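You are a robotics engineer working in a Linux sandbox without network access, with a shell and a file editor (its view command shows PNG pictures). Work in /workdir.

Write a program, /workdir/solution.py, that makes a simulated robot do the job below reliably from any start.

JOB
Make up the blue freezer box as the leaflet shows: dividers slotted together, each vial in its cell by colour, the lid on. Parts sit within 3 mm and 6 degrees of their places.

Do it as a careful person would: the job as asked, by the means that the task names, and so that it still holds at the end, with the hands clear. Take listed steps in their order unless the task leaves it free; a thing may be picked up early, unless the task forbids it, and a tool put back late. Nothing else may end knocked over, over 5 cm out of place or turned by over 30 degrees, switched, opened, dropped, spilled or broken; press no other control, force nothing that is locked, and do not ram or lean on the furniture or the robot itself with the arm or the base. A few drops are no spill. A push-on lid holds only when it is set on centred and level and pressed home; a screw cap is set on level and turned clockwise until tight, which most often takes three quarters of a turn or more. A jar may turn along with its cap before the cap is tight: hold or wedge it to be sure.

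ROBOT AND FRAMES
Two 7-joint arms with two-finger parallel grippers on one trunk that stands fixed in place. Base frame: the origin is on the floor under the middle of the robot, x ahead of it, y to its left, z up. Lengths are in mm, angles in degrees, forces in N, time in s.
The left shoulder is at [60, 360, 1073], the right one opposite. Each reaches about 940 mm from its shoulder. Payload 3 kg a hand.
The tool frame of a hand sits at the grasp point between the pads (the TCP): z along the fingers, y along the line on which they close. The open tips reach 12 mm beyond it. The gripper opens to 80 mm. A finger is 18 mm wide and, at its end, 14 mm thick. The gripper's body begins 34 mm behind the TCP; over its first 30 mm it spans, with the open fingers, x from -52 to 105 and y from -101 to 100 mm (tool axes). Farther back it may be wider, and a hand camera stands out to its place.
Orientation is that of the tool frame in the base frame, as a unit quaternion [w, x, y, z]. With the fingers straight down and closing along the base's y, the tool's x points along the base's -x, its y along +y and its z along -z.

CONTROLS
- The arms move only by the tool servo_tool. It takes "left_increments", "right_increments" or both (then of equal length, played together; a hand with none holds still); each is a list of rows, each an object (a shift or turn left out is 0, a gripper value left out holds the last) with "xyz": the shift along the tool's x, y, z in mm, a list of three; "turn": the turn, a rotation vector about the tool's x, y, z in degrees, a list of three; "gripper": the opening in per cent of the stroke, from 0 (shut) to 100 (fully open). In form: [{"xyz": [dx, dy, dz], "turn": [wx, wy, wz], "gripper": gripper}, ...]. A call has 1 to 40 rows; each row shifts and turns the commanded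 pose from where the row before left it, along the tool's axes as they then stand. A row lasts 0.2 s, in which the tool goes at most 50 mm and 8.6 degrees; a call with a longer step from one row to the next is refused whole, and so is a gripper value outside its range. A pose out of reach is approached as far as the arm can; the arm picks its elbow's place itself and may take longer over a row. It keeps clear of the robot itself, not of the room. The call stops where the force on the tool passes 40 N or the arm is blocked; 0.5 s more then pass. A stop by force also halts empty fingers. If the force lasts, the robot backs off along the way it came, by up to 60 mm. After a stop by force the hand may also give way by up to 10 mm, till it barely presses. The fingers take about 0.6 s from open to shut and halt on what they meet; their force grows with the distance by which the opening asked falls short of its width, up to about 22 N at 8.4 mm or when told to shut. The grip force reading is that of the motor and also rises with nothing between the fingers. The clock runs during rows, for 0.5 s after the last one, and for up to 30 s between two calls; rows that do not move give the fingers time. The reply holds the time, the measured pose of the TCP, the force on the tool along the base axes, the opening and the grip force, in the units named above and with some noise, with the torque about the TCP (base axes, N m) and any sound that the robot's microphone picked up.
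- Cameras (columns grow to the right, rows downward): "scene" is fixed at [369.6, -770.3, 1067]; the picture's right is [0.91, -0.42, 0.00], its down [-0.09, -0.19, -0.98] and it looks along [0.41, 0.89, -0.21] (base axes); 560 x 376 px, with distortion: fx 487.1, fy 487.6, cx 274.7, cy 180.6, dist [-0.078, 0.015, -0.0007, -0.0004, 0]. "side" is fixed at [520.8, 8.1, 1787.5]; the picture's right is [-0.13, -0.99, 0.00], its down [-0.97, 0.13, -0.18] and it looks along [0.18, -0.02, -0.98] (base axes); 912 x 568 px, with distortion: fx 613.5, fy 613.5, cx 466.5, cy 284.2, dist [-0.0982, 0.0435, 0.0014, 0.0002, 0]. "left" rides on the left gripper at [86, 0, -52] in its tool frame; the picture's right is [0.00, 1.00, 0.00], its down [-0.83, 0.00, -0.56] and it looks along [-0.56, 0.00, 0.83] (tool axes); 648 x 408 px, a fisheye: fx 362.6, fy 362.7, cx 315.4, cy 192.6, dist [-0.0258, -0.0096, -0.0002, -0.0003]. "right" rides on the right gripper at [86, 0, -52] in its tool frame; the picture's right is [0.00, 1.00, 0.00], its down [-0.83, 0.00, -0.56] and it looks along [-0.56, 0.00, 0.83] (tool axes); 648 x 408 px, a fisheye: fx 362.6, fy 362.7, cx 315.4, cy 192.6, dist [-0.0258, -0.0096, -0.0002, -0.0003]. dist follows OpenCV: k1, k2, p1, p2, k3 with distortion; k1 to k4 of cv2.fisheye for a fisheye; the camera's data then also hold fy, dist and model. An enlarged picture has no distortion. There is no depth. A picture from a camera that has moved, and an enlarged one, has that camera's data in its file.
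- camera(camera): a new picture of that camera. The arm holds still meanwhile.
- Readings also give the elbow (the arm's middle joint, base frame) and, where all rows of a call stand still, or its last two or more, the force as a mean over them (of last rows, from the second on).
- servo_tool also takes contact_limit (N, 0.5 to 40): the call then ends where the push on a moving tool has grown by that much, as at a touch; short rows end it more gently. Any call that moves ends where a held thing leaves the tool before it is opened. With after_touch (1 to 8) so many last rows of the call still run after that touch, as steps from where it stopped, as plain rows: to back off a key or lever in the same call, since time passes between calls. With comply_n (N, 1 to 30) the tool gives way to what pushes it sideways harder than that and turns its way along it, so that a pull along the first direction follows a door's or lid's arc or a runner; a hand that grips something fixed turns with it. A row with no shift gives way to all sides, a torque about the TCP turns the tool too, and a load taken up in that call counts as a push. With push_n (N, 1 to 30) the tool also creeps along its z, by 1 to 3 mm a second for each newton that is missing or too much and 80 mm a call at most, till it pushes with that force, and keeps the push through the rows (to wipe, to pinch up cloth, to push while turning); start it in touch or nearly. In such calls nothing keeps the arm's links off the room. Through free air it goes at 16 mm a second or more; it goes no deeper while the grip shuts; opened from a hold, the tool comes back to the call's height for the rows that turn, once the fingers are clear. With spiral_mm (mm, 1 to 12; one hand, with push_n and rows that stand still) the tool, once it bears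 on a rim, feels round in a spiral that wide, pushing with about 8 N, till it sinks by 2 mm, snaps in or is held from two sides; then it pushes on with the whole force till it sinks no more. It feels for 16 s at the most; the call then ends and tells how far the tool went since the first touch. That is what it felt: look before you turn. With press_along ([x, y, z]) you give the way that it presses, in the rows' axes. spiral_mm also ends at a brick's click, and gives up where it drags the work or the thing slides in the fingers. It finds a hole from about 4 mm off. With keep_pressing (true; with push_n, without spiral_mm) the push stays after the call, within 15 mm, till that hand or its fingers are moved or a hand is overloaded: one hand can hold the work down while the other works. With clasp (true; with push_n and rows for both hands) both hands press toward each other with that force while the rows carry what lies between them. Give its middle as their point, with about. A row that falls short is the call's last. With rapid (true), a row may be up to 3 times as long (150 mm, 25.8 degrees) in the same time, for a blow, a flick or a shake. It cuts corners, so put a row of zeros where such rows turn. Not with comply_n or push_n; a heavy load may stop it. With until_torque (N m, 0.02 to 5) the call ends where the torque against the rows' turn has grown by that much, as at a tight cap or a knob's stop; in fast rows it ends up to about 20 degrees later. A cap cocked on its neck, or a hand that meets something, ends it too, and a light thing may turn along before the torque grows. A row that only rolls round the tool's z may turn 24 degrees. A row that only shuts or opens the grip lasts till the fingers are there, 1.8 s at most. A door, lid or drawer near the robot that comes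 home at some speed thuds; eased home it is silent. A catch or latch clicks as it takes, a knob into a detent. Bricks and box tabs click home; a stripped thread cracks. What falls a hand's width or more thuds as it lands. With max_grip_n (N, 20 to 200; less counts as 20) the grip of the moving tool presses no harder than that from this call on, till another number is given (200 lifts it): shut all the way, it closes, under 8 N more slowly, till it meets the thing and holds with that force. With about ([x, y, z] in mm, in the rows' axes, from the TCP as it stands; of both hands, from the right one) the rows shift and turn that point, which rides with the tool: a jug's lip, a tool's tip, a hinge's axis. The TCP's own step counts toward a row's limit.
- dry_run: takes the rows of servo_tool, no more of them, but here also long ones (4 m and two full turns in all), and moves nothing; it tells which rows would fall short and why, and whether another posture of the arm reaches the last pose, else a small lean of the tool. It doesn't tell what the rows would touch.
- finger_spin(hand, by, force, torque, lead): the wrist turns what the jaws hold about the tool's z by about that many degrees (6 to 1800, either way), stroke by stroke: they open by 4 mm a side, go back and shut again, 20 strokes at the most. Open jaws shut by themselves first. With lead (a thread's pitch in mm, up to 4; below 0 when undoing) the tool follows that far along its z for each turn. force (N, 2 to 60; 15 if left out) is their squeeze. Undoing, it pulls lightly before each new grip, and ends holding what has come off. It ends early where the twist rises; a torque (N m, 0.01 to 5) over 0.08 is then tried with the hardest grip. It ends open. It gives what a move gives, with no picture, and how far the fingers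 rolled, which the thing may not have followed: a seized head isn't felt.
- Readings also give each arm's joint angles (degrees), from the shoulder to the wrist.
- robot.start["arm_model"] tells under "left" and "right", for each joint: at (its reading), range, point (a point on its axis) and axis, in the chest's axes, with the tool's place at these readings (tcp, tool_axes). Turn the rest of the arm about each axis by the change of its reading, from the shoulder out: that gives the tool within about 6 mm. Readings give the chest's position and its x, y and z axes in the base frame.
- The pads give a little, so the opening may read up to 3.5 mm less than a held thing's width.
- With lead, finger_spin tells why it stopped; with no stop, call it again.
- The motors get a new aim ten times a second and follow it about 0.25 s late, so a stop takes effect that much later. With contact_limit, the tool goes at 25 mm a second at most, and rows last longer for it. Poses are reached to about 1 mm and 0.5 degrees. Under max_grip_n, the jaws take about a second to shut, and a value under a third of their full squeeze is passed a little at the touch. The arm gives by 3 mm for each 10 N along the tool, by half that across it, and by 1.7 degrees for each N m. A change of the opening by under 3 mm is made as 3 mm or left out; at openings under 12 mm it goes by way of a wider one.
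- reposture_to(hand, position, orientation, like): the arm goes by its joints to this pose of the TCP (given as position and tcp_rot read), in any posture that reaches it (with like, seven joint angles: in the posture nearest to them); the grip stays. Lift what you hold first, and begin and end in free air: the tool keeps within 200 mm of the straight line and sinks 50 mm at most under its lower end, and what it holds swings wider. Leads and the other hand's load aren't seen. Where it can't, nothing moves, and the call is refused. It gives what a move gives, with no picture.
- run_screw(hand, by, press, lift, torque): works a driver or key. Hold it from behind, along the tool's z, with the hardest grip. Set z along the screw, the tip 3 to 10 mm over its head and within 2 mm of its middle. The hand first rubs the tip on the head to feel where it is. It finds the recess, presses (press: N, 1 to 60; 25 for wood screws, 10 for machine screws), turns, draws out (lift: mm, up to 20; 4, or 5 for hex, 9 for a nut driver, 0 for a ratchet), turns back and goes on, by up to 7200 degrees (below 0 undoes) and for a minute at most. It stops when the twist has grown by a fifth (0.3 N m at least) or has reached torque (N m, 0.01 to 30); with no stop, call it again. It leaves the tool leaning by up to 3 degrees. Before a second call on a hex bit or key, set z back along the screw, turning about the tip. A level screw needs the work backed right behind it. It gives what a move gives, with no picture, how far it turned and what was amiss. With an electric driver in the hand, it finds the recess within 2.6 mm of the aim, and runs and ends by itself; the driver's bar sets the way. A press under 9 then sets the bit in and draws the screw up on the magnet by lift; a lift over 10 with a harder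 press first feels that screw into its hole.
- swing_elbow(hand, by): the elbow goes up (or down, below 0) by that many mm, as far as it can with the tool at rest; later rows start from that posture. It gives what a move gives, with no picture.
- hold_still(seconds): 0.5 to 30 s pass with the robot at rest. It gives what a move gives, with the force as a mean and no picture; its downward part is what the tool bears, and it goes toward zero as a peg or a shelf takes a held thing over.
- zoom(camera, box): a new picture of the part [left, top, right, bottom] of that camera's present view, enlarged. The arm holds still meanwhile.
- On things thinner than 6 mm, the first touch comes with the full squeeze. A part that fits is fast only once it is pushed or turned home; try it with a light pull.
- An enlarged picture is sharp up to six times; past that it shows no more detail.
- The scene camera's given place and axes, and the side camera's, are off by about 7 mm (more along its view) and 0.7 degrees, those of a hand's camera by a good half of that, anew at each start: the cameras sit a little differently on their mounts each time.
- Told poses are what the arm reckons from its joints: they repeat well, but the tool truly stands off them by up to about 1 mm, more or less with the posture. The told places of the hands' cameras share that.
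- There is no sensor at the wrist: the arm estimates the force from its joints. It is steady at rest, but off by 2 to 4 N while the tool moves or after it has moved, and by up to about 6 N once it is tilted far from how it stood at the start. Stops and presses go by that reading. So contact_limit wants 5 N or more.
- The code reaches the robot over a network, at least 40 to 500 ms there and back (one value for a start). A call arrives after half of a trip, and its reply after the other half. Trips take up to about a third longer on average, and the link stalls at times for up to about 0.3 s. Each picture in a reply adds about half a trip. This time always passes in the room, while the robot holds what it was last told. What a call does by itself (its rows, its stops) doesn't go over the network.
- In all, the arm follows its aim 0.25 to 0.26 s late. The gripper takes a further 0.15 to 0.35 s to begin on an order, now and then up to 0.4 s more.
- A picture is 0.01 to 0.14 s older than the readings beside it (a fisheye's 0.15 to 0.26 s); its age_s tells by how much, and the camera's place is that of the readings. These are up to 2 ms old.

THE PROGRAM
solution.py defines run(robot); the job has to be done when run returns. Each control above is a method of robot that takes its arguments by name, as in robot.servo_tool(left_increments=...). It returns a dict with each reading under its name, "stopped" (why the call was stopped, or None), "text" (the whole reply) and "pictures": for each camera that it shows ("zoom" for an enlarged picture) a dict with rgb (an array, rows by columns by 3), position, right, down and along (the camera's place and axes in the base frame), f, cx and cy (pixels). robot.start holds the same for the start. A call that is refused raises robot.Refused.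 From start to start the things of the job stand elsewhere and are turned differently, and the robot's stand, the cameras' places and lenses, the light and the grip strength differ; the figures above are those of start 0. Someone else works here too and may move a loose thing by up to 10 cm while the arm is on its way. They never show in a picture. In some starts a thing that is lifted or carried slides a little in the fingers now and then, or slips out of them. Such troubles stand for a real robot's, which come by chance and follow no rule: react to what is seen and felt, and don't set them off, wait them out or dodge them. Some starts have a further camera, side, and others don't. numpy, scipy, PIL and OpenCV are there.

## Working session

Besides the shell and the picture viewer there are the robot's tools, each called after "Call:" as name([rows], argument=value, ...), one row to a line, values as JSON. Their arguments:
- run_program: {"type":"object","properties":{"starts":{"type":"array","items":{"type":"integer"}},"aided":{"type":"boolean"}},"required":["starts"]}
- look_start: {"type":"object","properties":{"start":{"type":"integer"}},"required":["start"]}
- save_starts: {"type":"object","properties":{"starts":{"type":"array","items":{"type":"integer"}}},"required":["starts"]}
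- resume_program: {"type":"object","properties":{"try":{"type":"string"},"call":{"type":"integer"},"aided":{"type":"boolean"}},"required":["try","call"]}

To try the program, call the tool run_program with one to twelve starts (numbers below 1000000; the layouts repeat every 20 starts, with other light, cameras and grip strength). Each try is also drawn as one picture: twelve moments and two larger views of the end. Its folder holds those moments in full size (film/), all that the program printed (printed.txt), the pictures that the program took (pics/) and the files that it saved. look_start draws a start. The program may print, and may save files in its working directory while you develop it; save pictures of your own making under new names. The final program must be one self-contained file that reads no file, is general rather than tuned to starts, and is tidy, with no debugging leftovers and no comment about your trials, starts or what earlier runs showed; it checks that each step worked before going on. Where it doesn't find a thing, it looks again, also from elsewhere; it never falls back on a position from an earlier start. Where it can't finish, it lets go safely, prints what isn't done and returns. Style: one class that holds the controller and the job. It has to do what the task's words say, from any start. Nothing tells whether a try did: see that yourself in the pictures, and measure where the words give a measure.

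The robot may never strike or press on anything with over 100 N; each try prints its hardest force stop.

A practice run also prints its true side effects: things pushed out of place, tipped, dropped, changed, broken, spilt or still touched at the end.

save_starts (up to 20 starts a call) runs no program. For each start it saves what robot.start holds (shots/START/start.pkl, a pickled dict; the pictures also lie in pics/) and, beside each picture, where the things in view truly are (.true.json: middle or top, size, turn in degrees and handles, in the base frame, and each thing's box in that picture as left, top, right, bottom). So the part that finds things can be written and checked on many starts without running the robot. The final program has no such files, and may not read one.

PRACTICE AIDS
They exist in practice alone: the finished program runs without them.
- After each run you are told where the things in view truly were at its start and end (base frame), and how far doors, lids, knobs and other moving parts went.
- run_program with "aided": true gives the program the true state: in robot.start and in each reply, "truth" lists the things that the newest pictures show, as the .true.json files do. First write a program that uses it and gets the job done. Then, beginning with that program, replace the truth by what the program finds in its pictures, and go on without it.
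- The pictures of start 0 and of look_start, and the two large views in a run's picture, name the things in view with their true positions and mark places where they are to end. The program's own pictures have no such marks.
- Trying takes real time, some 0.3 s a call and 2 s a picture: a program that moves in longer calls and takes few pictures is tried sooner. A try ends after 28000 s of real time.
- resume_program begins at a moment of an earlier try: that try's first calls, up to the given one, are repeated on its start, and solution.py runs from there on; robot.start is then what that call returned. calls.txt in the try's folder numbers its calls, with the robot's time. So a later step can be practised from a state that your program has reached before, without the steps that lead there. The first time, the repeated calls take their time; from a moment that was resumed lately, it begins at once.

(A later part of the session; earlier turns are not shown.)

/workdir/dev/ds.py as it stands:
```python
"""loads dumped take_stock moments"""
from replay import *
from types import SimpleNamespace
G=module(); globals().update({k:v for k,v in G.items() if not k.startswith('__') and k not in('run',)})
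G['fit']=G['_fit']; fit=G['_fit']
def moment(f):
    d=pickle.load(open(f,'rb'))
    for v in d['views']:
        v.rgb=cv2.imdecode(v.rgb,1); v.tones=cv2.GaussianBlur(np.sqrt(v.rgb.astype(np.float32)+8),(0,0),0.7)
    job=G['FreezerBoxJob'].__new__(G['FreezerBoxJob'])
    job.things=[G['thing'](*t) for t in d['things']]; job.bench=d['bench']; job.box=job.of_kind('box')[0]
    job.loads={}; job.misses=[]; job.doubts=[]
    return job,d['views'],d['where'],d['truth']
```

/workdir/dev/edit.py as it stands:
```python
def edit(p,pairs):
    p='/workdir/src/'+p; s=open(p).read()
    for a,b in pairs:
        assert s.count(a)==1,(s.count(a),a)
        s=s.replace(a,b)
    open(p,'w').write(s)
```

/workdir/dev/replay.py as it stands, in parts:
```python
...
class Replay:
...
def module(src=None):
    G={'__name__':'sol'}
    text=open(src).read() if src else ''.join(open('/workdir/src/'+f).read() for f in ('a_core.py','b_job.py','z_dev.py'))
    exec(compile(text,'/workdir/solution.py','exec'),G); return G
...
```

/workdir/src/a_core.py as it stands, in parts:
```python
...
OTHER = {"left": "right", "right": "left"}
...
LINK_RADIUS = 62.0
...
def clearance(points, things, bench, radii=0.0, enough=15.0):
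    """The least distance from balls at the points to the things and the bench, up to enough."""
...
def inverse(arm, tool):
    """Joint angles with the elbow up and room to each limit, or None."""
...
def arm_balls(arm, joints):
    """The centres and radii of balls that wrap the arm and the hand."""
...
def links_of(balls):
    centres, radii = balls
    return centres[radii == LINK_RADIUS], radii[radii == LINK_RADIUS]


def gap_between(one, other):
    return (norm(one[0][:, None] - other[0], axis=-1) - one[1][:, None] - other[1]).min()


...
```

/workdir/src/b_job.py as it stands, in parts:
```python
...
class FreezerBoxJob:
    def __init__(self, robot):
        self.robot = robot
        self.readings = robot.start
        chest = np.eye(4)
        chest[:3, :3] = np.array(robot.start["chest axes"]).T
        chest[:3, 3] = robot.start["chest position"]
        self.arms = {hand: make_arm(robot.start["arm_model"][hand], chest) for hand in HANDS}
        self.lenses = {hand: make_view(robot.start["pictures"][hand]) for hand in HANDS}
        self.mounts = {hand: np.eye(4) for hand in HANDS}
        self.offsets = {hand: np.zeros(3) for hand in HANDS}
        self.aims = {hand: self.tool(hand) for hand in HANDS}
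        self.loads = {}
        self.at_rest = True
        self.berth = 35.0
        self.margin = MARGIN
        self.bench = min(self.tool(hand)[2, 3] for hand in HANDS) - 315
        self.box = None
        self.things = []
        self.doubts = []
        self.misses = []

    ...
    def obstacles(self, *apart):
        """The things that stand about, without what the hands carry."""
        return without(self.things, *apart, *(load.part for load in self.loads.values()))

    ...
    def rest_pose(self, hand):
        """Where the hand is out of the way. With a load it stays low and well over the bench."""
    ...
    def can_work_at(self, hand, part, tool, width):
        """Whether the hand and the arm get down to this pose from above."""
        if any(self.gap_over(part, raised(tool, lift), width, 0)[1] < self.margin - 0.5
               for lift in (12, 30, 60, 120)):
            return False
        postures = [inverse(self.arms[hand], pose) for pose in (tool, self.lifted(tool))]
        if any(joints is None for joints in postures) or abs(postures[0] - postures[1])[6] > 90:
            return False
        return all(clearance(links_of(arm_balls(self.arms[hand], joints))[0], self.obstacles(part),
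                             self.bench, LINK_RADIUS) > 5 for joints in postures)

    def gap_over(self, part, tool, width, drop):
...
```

Call:
run_program(starts=[381,383,384,386,390,392,395,398], aided=true)

```text
start 381: the program ran to its end; ended at 348 s after 206 calls; force stops 0; side effects: none; picture: runs/037_start381/film.png
truly, at the start (base frame, mm): long divider middle [616.0, 288.0, 770.0], turned -85.0 degrees; long divider middle [654.0, 291.0, 770.0], turned -85.0 degrees; short divider middle [530.0, 325.0, 770.0], turned -85.0 degrees; short divider middle [538.0, 236.0, 770.0], turned -85.0 degrees; short divider middle [570.0, 329.0, 770.0], turned -85.0 degrees; short divider middle [578.0, 239.0, 770.0], turned -85.0 degrees; red vial middle [546.0, -88.0, 781.0], turned -95.0 degrees; yellow vial middle [543.0, -128.0, 781.0], turned -95.0 degrees; purple vial middle [539.0, -167.0, 781.0], turned -95.0 degrees; green vial middle [535.0, -207.0, 781.0], turned -95.0 degrees; purple vial middle [582.0, -111.0, 781.0], turned -95.0 degrees; red vial middle [579.0, -151.0, 781.0], turned -95.0 degrees; yellow vial middle [494.0, -188.0, 771.0], turned 150.0 degrees; box lid middle [658.0, -158.0, 783.0], turned -95.0 degrees; divider board middle [584.0, 285.0, 751.0], turned -85.0 degrees; vial board middle [607.0, -154.0, 755.0], turned -95.0 degrees
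truly, at the end (base frame, mm): long divider middle [616.0, 288.0, 770.0], turned -85.0 degrees; long divider middle [654.0, 291.0, 770.0], turned -85.0 degrees; short divider middle [530.0, 325.0, 770.0], turned -85.0 degrees; short divider middle [538.0, 236.0, 770.0], turned -85.0 degrees; short divider middle [570.0, 329.0, 770.0], turned -85.0 degrees; short divider middle [578.0, 239.0, 770.0], turned -85.0 degrees; red vial middle [546.0, -88.0, 781.0], turned -95.0 degrees; yellow vial middle [543.0, -128.0, 781.0], turned -95.0 degrees; purple vial middle [539.0, -167.0, 781.0], turned -95.0 degrees; green vial middle [535.0, -207.0, 781.0], turned -95.0 degrees; purple vial middle [582.0, -111.0, 781.0], turned -95.0 degrees; red vial middle [579.0, -151.0, 781.0], turned -95.0 degrees; yellow vial middle [494.0, -188.0, 771.0], turned 150.0 degrees; box lid middle [619.0, 50.0, 811.0], turned -90.0 degrees; divider board middle [584.0, 285.0, 751.0], turned -85.0 degrees; vial board middle [607.0, -154.0, 755.0], turned -95.0 degrees
TUMBLE 180 [ 496. -325.  807.]
SETUP the left hand fell short
SETUP the left hand fell short
SETUP the left hand fell short
SETUP the left hand fell short
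SETUP the left hand fell short
SETUP the left hand fell short
GO
The freezer box is made up.
real 586 cpu 56 sim 348.0

start 383: the program ran to its end; ended at 388 s after 183 calls; force stops 0; side effects: none; picture: runs/037_start383/film.png
truly, at the start (base frame, mm): long divider middle [815.0, 204.0, 770.0], turned -74.0 degrees; long divider middle [852.0, 214.0, 770.0], turned -74.0 degrees; short divider middle [724.0, 224.0, 770.0], turned -74.0 degrees; short divider middle [748.0, 138.0, 770.0], turned -74.0 degrees; short divider middle [762.0, 235.0, 770.0], turned -74.0 degrees; short divider middle [787.0, 149.0, 770.0], turned -74.0 degrees; red vial middle [732.0, -220.0, 781.0], turned -90.0 degrees; yellow vial middle [732.0, -260.0, 781.0], turned -90.0 degrees; purple vial middle [732.0, -300.0, 781.0], turned -90.0 degrees; green vial middle [689.0, -350.0, 771.0], turned 121.0 degrees; purple vial middle [730.0, -180.0, 771.0], turned -129.0 degrees; red vial middle [770.0, -280.0, 781.0], turned -90.0 degrees; yellow vial middle [752.0, -374.0, 771.0], turned 96.0 degrees; box lid middle [850.0, -280.0, 783.0], turned -90.0 degrees; divider board middle [784.0, 195.0, 751.0], turned -74.0 degrees; freezer box middle [818.0, -50.0, 775.0], turned -90.0 degrees
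truly, at the end (base frame, mm): long divider middle [815.0, 204.0, 770.0], turned -74.0 degrees; long divider middle [852.0, 214.0, 770.0], turned -74.0 degrees; short divider middle [724.0, 224.0, 770.0], turned -74.0 degrees; short divider middle [748.0, 138.0, 770.0], turned -74.0 degrees; short divider middle [762.0, 235.0, 770.0], turned -74.0 degrees; short divider middle [787.0, 149.0, 770.0], turned -74.0 degrees; red vial middle [732.0, -220.0, 781.0], turned -90.0 degrees; yellow vial middle [732.0, -260.0, 781.0], turned -90.0 degrees; purple vial middle [732.0, -300.0, 781.0], turned -90.0 degrees; green vial middle [689.0, -350.0, 771.0], turned 121.0 degrees; purple vial middle [730.0, -180.0, 771.0], turned -129.0 degrees; red vial middle [770.0, -280.0, 781.0], turned -90.0 degrees; yellow vial middle [752.0, -374.0, 771.0], turned 96.0 degrees; box lid middle [819.0, -49.0, 811.0], turned -90.0 degrees
TUMBLE 180 [672.   5. 807.]
GO
The freezer box is made up.
real 615 cpu 112 sim 388.3

start 384: the program ran to its end; ended at 311 s after 153 calls; force stops 0; side effects: none; picture: runs/037_start384/film.png
truly, at the start (base frame, mm): long divider middle [681.0, 352.0, 770.0], turned -76.0 degrees; long divider middle [717.0, 361.0, 770.0], turned -76.0 degrees; short divider middle [590.0, 376.0, 770.0], turned -76.0 degrees; short divider middle [612.0, 289.0, 770.0], turned -76.0 degrees; short divider middle [629.0, 386.0, 770.0], turned -76.0 degrees; short divider middle [651.0, 298.0, 770.0], turned -76.0 degrees; red vial middle [607.0, -28.0, 771.0], turned 126.0 degrees; yellow vial middle [582.0, -110.0, 781.0], turned -90.0 degrees; purple vial middle [582.0, -150.0, 781.0], turned -90.0 degrees; green vial middle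 [517.0, -186.0, 748.0], turned 89.0 degrees; purple vial middle [620.0, -90.0, 781.0], turned -90.0 degrees; red vial middle [620.0, -130.0, 781.0], turned -90.0 degrees; yellow vial middle [620.0, -170.0, 781.0], turned -90.0 degrees; box lid middle [685.0, -114.0, 783.0], turned -90.0 degrees; vial board middle [648.0, -130.0, 755.0], turned -90.0 degrees; divider board middle [650.0, 344.0, 751.0], turned -76.0 degrees
truly, at the end (base frame, mm): long divider middle [681.0, 352.0, 770.0], turned -76.0 degrees; long divider middle [717.0, 361.0, 770.0], turned -76.0 degrees; short divider middle [590.0, 376.0, 770.0], turned -76.0 degrees; short divider middle [612.0, 289.0, 770.0], turned -76.0 degrees; short divider middle [629.0, 386.0, 770.0], turned -76.0 degrees; short divider middle [651.0, 298.0, 770.0], turned -76.0 degrees; red vial middle [607.0, -28.0, 771.0], turned 126.0 degrees; yellow vial middle [582.0, -110.0, 781.0], turned -90.0 degrees; purple vial middle [582.0, -150.0, 781.0], turned -90.0 degrees; green vial middle [517.0, -186.0, 748.0], turned 89.0 degrees; purple vial middle [620.0, -90.0, 781.0], turned -90.0 degrees; red vial middle [620.0, -130.0, 781.0], turned -90.0 degrees; yellow vial middle [620.0, -170.0, 781.0], turned -90.0 degrees; box lid middle [668.0, 100.0, 811.0], turned -90.0 degrees; divider board middle [650.0, 344.0, 751.0], turned -76.0 degrees
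TUMBLE 90 [ 589. -310.  780.]
GO
Trying again: the box is not where it was.
The freezer box is made up.
real 447 cpu 54 sim 310.6

start 386: the program ran to its end; ended at 357 s after 186 calls; force stops 1, the hardest at 42 N; side effects: none; picture: runs/037_start386/film.png
truly, at the start (base frame, mm): long divider middle [661.0, 241.0, 770.0], turned -82.0 degrees; long divider middle [699.0, 246.0, 770.0], turned -82.0 degrees; short divider middle [573.0, 274.0, 770.0], turned -82.0 degrees; short divider middle [586.0, 185.0, 770.0], turned -82.0 degrees; short divider middle [613.0, 279.0, 770.0], turned -82.0 degrees; short divider middle [626.0, 190.0, 770.0], turned -82.0 degrees; red vial middle [643.0, -119.0, 753.0], turned 31.0 degrees; yellow vial middle [598.0, -208.0, 781.0], turned -93.0 degrees; purple vial middle [596.0, -248.0, 781.0], turned -93.0 degrees; green vial middle [594.0, -288.0, 781.0], turned -93.0 degrees; purple vial middle [637.0, -190.0, 781.0], turned -93.0 degrees; red vial middle [635.0, -230.0, 781.0], turned -93.0 degrees; yellow vial middle [524.0, -251.0, 748.0], turned 90.0 degrees; box lid middle [715.0, -234.0, 783.0], turned -93.0 degrees; vial board middle [663.0, -232.0, 755.0], turned -93.0 degrees; divider board middle [629.0, 236.0, 751.0], turned -82.0 degrees
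truly, at the end (base frame, mm): long divider middle [661.0, 241.0, 770.0], turned -82.0 degrees; long divider middle [699.0, 246.0, 770.0], turned -82.0 degrees; short divider middle [573.0, 274.0, 770.0], turned -82.0 degrees; short divider middle [586.0, 185.0, 770.0], turned -82.0 degrees; short divider middle [613.0, 279.0, 770.0], turned -82.0 degrees; short divider middle [626.0, 190.0, 770.0], turned -82.0 degrees; red vial middle [643.0, -119.0, 753.0], turned 31.0 degrees; yellow vial middle [598.0, -208.0, 781.0], turned -93.0 degrees; purple vial middle [596.0, -248.0, 781.0], turned -93.0 degrees; green vial middle [594.0, -288.0, 781.0], turned -93.0 degrees; purple vial middle [637.0, -190.0, 781.0], turned -93.0 degrees; red vial middle [635.0, -230.0, 781.0], turned -93.0 degrees; yellow vial middle [524.0, -251.0, 748.0], turned 90.0 degrees; box lid middle [669.0, 0.0, 811.0], turned 90.0 degrees; divider board middle [629.0, 236.0, 751.0], turned -82.0 degrees; vial board middle [663.0, -232.0, 755.0], turned -93.0 degrees
TUMBLE 180 [ 570. -391.  807.]
SETUP the left hand was stopped on its way
GO
The freezer box is made up.
real 666 cpu 142 sim 356.6

start 390: the program ran to its end; ended at 344 s after 183 calls; force stops 0; side effects: none; picture: runs/037_start390/film.png
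truly, at the start (base frame, mm): long divider middle [824.0, 404.0, 770.0], turned -84.0 degrees; long divider middle [861.0, 407.0, 770.0], turned -84.0 degrees; short divider middle [738.0, 441.0, 770.0], turned -84.0 degrees; short divider middle [746.0, 351.0, 770.0], turned -84.0 degrees; short divider middle [777.0, 444.0, 770.0], turned -84.0 degrees; short divider middle [786.0, 355.0, 770.0], turned -84.0 degrees; red vial middle [739.0, -6.0, 781.0], turned -79.0 degrees; yellow vial middle [747.0, -46.0, 781.0], turned -79.0 degrees; purple vial middle [755.0, -85.0, 781.0], turned -79.0 degrees; green vial middle [763.0, -124.0, 781.0], turned -79.0 degrees; purple vial middle [780.0, -19.0, 781.0], turned -79.0 degrees; red vial middle [788.0, -58.0, 781.0], turned -79.0 degrees; yellow vial middle [794.0, -152.0, 771.0], turned 170.0 degrees; box lid middle [867.0, -42.0, 783.0], turned -79.0 degrees; vial board middle [816.0, -53.0, 755.0], turned -79.0 degrees; freezer box middle [818.0, 150.0, 775.0], turned -90.0 degrees
truly, at the end (base frame, mm): long divider middle [824.0, 404.0, 770.0], turned -84.0 degrees; long divider middle [861.0, 407.0, 770.0], turned -84.0 degrees; short divider middle [738.0, 441.0, 770.0], turned -84.0 degrees; short divider middle [746.0, 351.0, 770.0], turned -84.0 degrees; short divider middle [777.0, 444.0, 770.0], turned -84.0 degrees; short divider middle [786.0, 355.0, 770.0], turned -84.0 degrees; red vial middle [739.0, -6.0, 781.0], turned -79.0 degrees; yellow vial middle [747.0, -46.0, 781.0], turned -79.0 degrees; purple vial middle [755.0, -85.0, 781.0], turned -79.0 degrees; green vial middle [763.0, -124.0, 781.0], turned -79.0 degrees; purple vial middle [780.0, -19.0, 781.0], turned -79.0 degrees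; red vial middle [788.0, -58.0, 781.0], turned -79.0 degrees; yellow vial middle [794.0, -152.0, 771.0], turned 170.0 degrees; box lid middle [819.0, 151.0, 811.0], turned -90.0 degrees
TUMBLE 180 [690. 166. 807.]
GO
The freezer box is made up.
real 514 cpu 68 sim 343.5

start 392: the program ran to its end; ended at 450 s after 208 calls; force stops 0; side effects: none; picture: runs/037_start392/film.png
truly, at the start (base frame, mm): long divider middle [780.0, 385.0, 770.0], turned -90.0 degrees; long divider middle [818.0, 385.0, 770.0], turned -90.0 degrees; short divider middle [698.0, 430.0, 770.0], turned -90.0 degrees; short divider middle [698.0, 340.0, 770.0], turned -90.0 degrees; short divider middle [738.0, 430.0, 770.0], turned -90.0 degrees; short divider middle [738.0, 340.0, 770.0], turned -90.0 degrees; red vial middle [682.0, -20.0, 781.0], turned -90.0 degrees; yellow vial middle [682.0, -60.0, 781.0], turned -90.0 degrees; purple vial middle [682.0, -100.0, 781.0], turned -90.0 degrees; green vial middle [682.0, -140.0, 781.0], turned -90.0 degrees; purple vial middle [744.0, 23.0, 771.0], turned -131.0 degrees; red vial middle [720.0, -80.0, 781.0], turned -90.0 degrees; yellow vial middle [720.0, -120.0, 781.0], turned -90.0 degrees; box lid middle [800.0, -80.0, 783.0], turned -90.0 degrees; divider board middle [748.0, 385.0, 751.0], turned -90.0 degrees; freezer box middle [768.0, 150.0, 775.0], turned -90.0 degrees
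truly, at the end (base frame, mm): long divider middle [780.0, 385.0, 770.0], turned -90.0 degrees; long divider middle [818.0, 385.0, 770.0], turned -90.0 degrees; short divider middle [698.0, 430.0, 770.0], turned -90.0 degrees; short divider middle [698.0, 340.0, 770.0], turned -90.0 degrees; short divider middle [738.0, 430.0, 770.0], turned -90.0 degrees; short divider middle [738.0, 340.0, 770.0], turned -90.0 degrees; red vial middle [682.0, -20.0, 781.0], turned -90.0 degrees; yellow vial middle [682.0, -60.0, 781.0], turned -90.0 degrees; purple vial middle [682.0, -100.0, 781.0], turned -90.0 degrees; green vial middle [682.0, -140.0, 781.0], turned -90.0 degrees; purple vial middle [744.0, 23.0, 771.0], turned -131.0 degrees; red vial middle [720.0, -80.0, 781.0], turned -90.0 degrees; yellow vial middle [720.0, -120.0, 781.0], turned -90.0 degrees; box lid middle [769.0, 149.0, 811.0], turned 90.0 degrees
TUMBLE 180 [ 683. -246.  807.]
SETUP the lid slipped from the fingers
GO
The freezer box is made up.
real 625 cpu 74 sim 450.1

start 395: the program ran to its end; ended at 244 s after 142 calls; force stops 0; side effects: none; picture: runs/037_start395/film.png
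truly, at the start (base frame, mm): long divider middle [680.0, 285.0, 770.0], turned -90.0 degrees; long divider middle [718.0, 285.0, 770.0], turned -90.0 degrees; short divider middle [598.0, 330.0, 770.0], turned -90.0 degrees; short divider middle [598.0, 240.0, 770.0], turned -90.0 degrees; short divider middle [638.0, 330.0, 770.0], turned -90.0 degrees; short divider middle [638.0, 240.0, 770.0], turned -90.0 degrees; red vial middle [582.0, -120.0, 781.0], turned -90.0 degrees; yellow vial middle [582.0, -160.0, 781.0], turned -90.0 degrees; purple vial middle [582.0, -200.0, 781.0], turned -90.0 degrees; green vial middle [582.0, -240.0, 781.0], turned -90.0 degrees; purple vial middle [622.0, -85.0, 771.0], turned -76.0 degrees; red vial middle [620.0, -180.0, 781.0], turned -90.0 degrees; yellow vial middle [535.0, -217.0, 771.0], turned -76.0 degrees; box lid middle [700.0, -180.0, 783.0], turned -90.0 degrees; vial board middle [648.0, -180.0, 755.0], turned -90.0 degrees; freezer box middle [668.0, 50.0, 775.0], turned -90.0 degrees
truly, at the end (base frame, mm): long divider middle [680.0, 285.0, 770.0], turned -90.0 degrees; long divider middle [718.0, 285.0, 770.0], turned -90.0 degrees; short divider middle [598.0, 330.0, 770.0], turned -90.0 degrees; short divider middle [598.0, 240.0, 770.0], turned -90.0 degrees; short divider middle [638.0, 330.0, 770.0], turned -90.0 degrees; short divider middle [638.0, 240.0, 770.0], turned -90.0 degrees; red vial middle [582.0, -120.0, 781.0], turned -90.0 degrees; yellow vial middle [582.0, -160.0, 781.0], turned -90.0 degrees; purple vial middle [582.0, -200.0, 781.0], turned -90.0 degrees; green vial middle [582.0, -240.0, 781.0], turned -90.0 degrees; purple vial middle [622.0, -85.0, 771.0], turned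 -76.0 degrees; red vial middle [620.0, -180.0, 781.0], turned -90.0 degrees; yellow vial middle [535.0, -217.0, 771.0], turned -76.0 degrees; box lid middle [669.0, 49.0, 811.0], turned -90.0 degrees; divider board middle [648.0, 285.0, 751.0], turned -90.0 degrees; vial board middle [648.0, -180.0, 755.0], turned -90.0 degrees
TUMBLE 90 [ 679. -328.  780.]
GO
The freezer box is made up.
real 347 cpu 41 sim 243.6

start 398: the program ran to its end; ended at 368 s after 184 calls; force stops 0; side effects: none; picture: runs/037_start398/film.png
truly, at the start (base frame, mm): long divider middle [832.0, 296.0, 770.0], turned -62.0 degrees; long divider middle [865.0, 313.0, 770.0], turned -62.0 degrees; short divider middle [738.0, 297.0, 770.0], turned -62.0 degrees; short divider middle [780.0, 218.0, 770.0], turned -62.0 degrees; short divider middle [774.0, 316.0, 770.0], turned -62.0 degrees; short divider middle [816.0, 236.0, 770.0], turned -62.0 degrees; red vial middle [732.0, -120.0, 781.0], turned -90.0 degrees; yellow vial middle [732.0, -160.0, 781.0], turned -90.0 degrees; purple vial middle [732.0, -200.0, 781.0], turned -90.0 degrees; green vial middle [688.0, -222.0, 771.0], turned 8.0 degrees; purple vial middle [770.0, -140.0, 781.0], turned -90.0 degrees; red vial middle [770.0, -180.0, 781.0], turned -90.0 degrees; yellow vial middle [770.0, -220.0, 781.0], turned -90.0 degrees; box lid middle [861.0, -162.0, 783.0], turned -81.0 degrees; vial board middle [798.0, -180.0, 755.0], turned -90.0 degrees; divider board middle [803.0, 281.0, 751.0], turned -62.0 degrees
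truly, at the end (base frame, mm): long divider middle [832.0, 296.0, 770.0], turned -62.0 degrees; long divider middle [865.0, 313.0, 770.0], turned -62.0 degrees; short divider middle [738.0, 297.0, 770.0], turned -62.0 degrees; short divider middle [780.0, 218.0, 770.0], turned -62.0 degrees; short divider middle [774.0, 316.0, 770.0], turned -62.0 degrees; short divider middle [816.0, 236.0, 770.0], turned -62.0 degrees; red vial middle [732.0, -120.0, 781.0], turned -90.0 degrees; yellow vial middle [732.0, -160.0, 781.0], turned -90.0 degrees; purple vial middle [732.0, -200.0, 781.0], turned -90.0 degrees; green vial middle [688.0, -222.0, 771.0], turned 8.0 degrees; purple vial middle [770.0, -140.0, 781.0], turned -90.0 degrees; red vial middle [770.0, -180.0, 781.0], turned -90.0 degrees; yellow vial middle [770.0, -220.0, 781.0], turned -90.0 degrees; box lid middle [819.0, 51.0, 811.0], turned -90.0 degrees
TUMBLE 180 [699.  -3. 806.]
GO
The freezer box is made up.
real 575 cpu 71 sim 368.3
```

```bash
cd /workdir; grep -B9 -m1 "SETUP" runs/037_start386/log.txt | cut -c1-260; echo; grep -B8 -m1 "SETUP" runs/037_start381/log.txt | cut -c1-200; echo; grep -B8 -m1 "Trying" runs/037_start384/log.txt | cut -c1-170; echo; grep -B5 -m1 "SETUP" runs/037_start392/log.txt | cut -c1-200; for s in 381 383 384 386 390 392 395 398; do echo $s $(sed -n '/^GO/,$p' runs/037_start$s/log.txt | grep "fit \(pick\|measure_load\)" | sed 's/.*fit \(.\).* q=\([0-9.]*\).*lean \([0-9]*\).*/\1:\2@\3/' | tr '\n' ' '); done
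```

```text
   [98] t=184.9 servo left [610.4, 29.9, 933.7] w 12.5 F [-0.5, 0.0, -2.6]  
   [99] t=187.3 servo left [617.3, 13.1, 926.6] w 12.5 F [0.4, -0.8, -2.1] {'contact_limit': 10} 
   [100] t=188.6 servo left [617.9, 13.4, 926.7] w 2.3 F [2.3, 1.2, -1.9]  
   [101] t=190.0 servo right [568.1, -61.0, 925.5] w 22.6 F [1.8, -0.6, 0.1]  
   [102] t=191.4 servo right [569.2, -89.0, 936.7] w 22.6 F [2.6, 0.7, -1.0]  
   [103] t=192.9 servo right [570.4, -153.6, 962.7] w 22.6 F [1.6, 1.4, -0.3]  
   [104] t=195.5 repos right [430.3, -414.0, 1070.9] w 22.6 F [2.4, 0.2, 0.8]  
   [105] t=197.5 servo left [617.2, 13.2, 1036.8] w 2.3 F [0.1, -0.6, -2.0]  
   [106] t=203.7 servo left [536.9, -388.4, 1037.5] w 2.3 F [-0.2, -1.9, -2.0]  stopped in row 27 (left hand): the force on the tool passed its limit at 42 N (the readings are from after the stop) (hand on the other arm); the commanded pose is now the measured
SETUP the left hand was stopped on its way

   [103] t=176.9 servo right [497.3, -93.1, 899.3] w 22.2 F [-2.0, 5.0, -0.8]  
   [104] t=178.3 servo right [483.0, -162.1, 898.5] w 22.2 F [-1.8, 5.3, -2.0]  
   [105] t=179.1 servo right [483.3, -161.6, 930.8] w 22.2 F [-2.0, 5.7, -1.6]  
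   [106] t=182.4 repos right [430.0, -413.9, 1071.8] w 22.2 F [0.2, -0.4, 0.4]  
   [107] t=184.3 servo left [519.5, -0.8, 1069.5] w 2.2 F [-2.7, -2.6, 3.5]  
   [108] t=191.2 servo left [448.2, -282.6, 1021.4] w 2.2 F [-1.2, 3.1, -4.6]  
   [109] t=192.0 servo left [448.1, -282.5, 1021.1] w 2.2 F [-1.0, 2.9, -4.4]  
   [110] t=192.8 servo left [448.1, -282.5, 1021.1] w 2.2 F [-0.9, 2.8, -4.4]  
SETUP the left hand fell short

   [144] t=293.0 servo right [667.2, 100.6, 848.0] w 43.7 F [3.5, 1.2, 0.6] {'contact_limit': 10} 
   [145] t=296.1 servo right [667.3, 100.8, 847.4] w 43.7 F [2.2, -1.5, 25.0] {'push_n': 25} 
   [146] t=298.5 servo right [667.4, 100.8, 847.5] w 54.8 F [1.5, -0.7, 2.0]  
   [147] t=300.5 servo right [667.4, 99.8, 900.5] w 54.8 F [0.6, 0.9, 0.4]  
   [148] t=301.7 servo right [667.4, 100.8, 913.6] w 54.8 F [1.4, 1.3, 1.2]  
   [151] fit follow_box  box n=2 q=0.47 at [666.94  99.35 762.52] yaw -90.1 lean 0.0 d [-0.28  0.5   0.01] [-0.   -0.   -0.08]
   [151] fit look_at_box  box n=1 q=0.53 at [666.75  99.73 762.87] yaw -90.1 lean 0.0 d [-0.39 -0.2   0.35] [ 0.   -0.01  0.01]
   [151] fit look_at_box  box n=1 q=0.57 at [666.73  99.49 762.15] yaw -90.0 lean 0.0 d [-0.15 -0.21 -0.37] [-0.   -0.01  0.05]
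Trying again: the box is not where it was.

   [78] fit pick blue lid n=1 q=0.60 at [801.44 -81.43 748.78] yaw 89.8 lean 1.0 d [-2.09 -0.3   0.05] [ 0.15 -0.93 -0.16]
   [79] t=173.7 servo right [800.7, -82.7, 836.6] w 22.3 F [1.1, 1.1, 1.1]  
   [80] t=176.5 servo right [801.4, -82.2, 817.4] w 22.3 F [-0.2, 2.5, 3.2] {'contact_limit': 10} 
   [81] t=178.2 servo right [801.5, -82.3, 817.5] w 11.5 F [1.3, 2.3, 3.1]  
   [82] t=180.2 servo right [801.0, -82.2, 844.3] w 0.0 F [-0.2, 1.4, 0.7]  stopped in row 6 (right hand): the held thing left the tool; the commanded pose is now the measured one
SETUP the lid slipped from the fingers
381 m:0.60@90 m:0.57@90 m:0.54@0 m:0.53@0 m:0.58@0
383 p:0.62@179 m:0.50@118 m:0.49@118 m:0.54@0 m:0.57@0
384 p:0.60@89 m:0.64@1 m:0.71@0
386 p:0.56@178 m:0.64@86 m:0.66@86 m:0.56@0 m:0.55@0
390 p:0.71@179 m:0.52@99 m:0.54@99 m:0.52@1 m:0.58@0
392 p:0.58@179 m:0.59@91 m:0.58@91 m:0.53@1 m:0.54@0
395 p:0.71@90 m:0.61@0 m:0.61@0 m:0.63@0
398 p:0.58@178 m:0.67@94 m:0.64@94 m:0.58@0 m:0.62@0
```

```bash
cd /workdir/dev; python3 - <<'E'
from edit import edit
edit('b_job.py',[('''        return all(clearance(links_of(arm_balls(self.arms[hand], joints))[0], self.obstacles(part),
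                             self.bench, LINK_RADIUS) > 5 for joints in postures)
''','''        return all(clearance(links_of(balls)[0], self.obstacles(part), self.bench, LINK_RADIUS) > 5
                   and gap_between(balls, self.parked[OTHER[hand]]) > 25
                   for balls in (arm_balls(self.arms[hand], joints) for joints in postures))
'''),
('''        self.box = None
        self.things = []
''','''        self.parked = {hand: arm_balls(arm, inverse(arm, self.rest_pose(hand)))
                       for hand, arm in self.arms.items()}
        self.box = None
        self.things = []
'''),
('''"""Whether the hand and the arm get down to this pose from above."""''','''"""Whether the hand and the arm get down to this pose, clear of the parked other arm."""''')])
E
cat > t75.py <<'E'
"""least gap to the parked other arm over the poses at which recorded runs gripped or let go"""
from ds import *
import glob
for d in sorted(glob.glob('/workdir/runs/035*')+glob.glob('/workdir/runs/034*')+glob.glob('/workdir/runs/037_start38[16]')):
    r=Replay(d); job=G['FreezerBoxJob'](r); least=(999,)
    for name,a,rep in r.rec[1:]:
        if name=='servo_tool':
            hand='left' if 'left_increments' in a else 'right'
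            if 'contact_limit' in a or '037' in d:
                j=np.array(rep[hand+'_joint angles'],float)
                least=min(least,(round(gap_between(arm_balls(job.arms[hand],j),job.parked[OTHER[hand]])),hand,rep[hand+'_position']))
    print(d[14:],least,round(job.bench))
E
python3 t75.py
```

```text
034_start341 (70, 'right', [538.4, 234.9, 791.8]) 688
034_start343 (250, 'left', [795.8, -81.9, 851.7]) 763
034_start344 (137, 'left', [582.3, -148.6, 808.6]) 710
034_start346 (135, 'right', [586.1, 185.8, 789.9]) 686
034_start348 (217, 'left', [767.2, -82.6, 852.8]) 725
034_start349 (225, 'left', [715.8, -38.3, 852.0]) 699
034_start351 (137, 'left', [646.8, -197.5, 811.8]) 706
034_start352 (202, 'right', [737.9, 126.2, 865.4]) 760
034_start354 (128, 'left', [629.8, -207.3, 811.8]) 706
034_start356 (144, 'left', [585.0, -169.2, 808.4]) 762
034_start357 (375, 'left', [728.5, 102.4, 840.2]) 749
034_start358 (169, 'left', [686.6, -221.9, 800.4]) 705
035_start362 (166, 'left', [632.2, -149.6, 809.9]) 763
035_start363 (234, 'left', [795.2, -62.9, 851.4]) 708
035_start365 (95, 'left', [536.5, -217.0, 798.9]) 734
035_start366 (70, 'left', [500.2, -250.3, 756.7]) 687
035_start367 (205, 'left', [767.8, -83.5, 851.3]) 686
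035_start370 (236, 'right', [705.9, 100.5, 808.3]) 760
035_start371 (132, 'left', [649.4, -198.5, 811.4]) 687
035_start373 (148, 'left', [588.3, -128.9, 798.6]) 694
035_start376 (128, 'left', [584.8, -168.9, 809.1]) 734
035_start377 (144, 'left', [632.4, -189.9, 809.3]) 742
035_start378 (201, 'left', [684.0, -216.5, 793.2]) 748
035_start379 (144, 'left', [609.8, -152.1, 808.7]) 725
037_start381 (-23, 'left', [448.1, -283.7, 1019.3]) 728
037_start386 (-41, 'left', [536.9, -388.4, 1037.5]) 740
```

```bash
cd /workdir && cat build.sh && wc -l src/*.py && awk 'length>100' src/a_core.py src/b_job.py | wc -l && ls runs | tail -5
```

```text
#!/bin/bash
cd /workdir
if [ "$1" = final ]; then cat src/a_core.py src/b_job.py > solution.py; else cat src/a_core.py src/b_job.py src/z_dev.py $1 > solution.py; fi
python3 -c "import ast;ast.parse(open('/workdir/solution.py').read())"; wc -l solution.py
   880 src/a_core.py
  1181 src/b_job.py
   100 src/z_dev.py
  2161 total
0
037_start386
037_start390
037_start392
037_start395
037_start398
```

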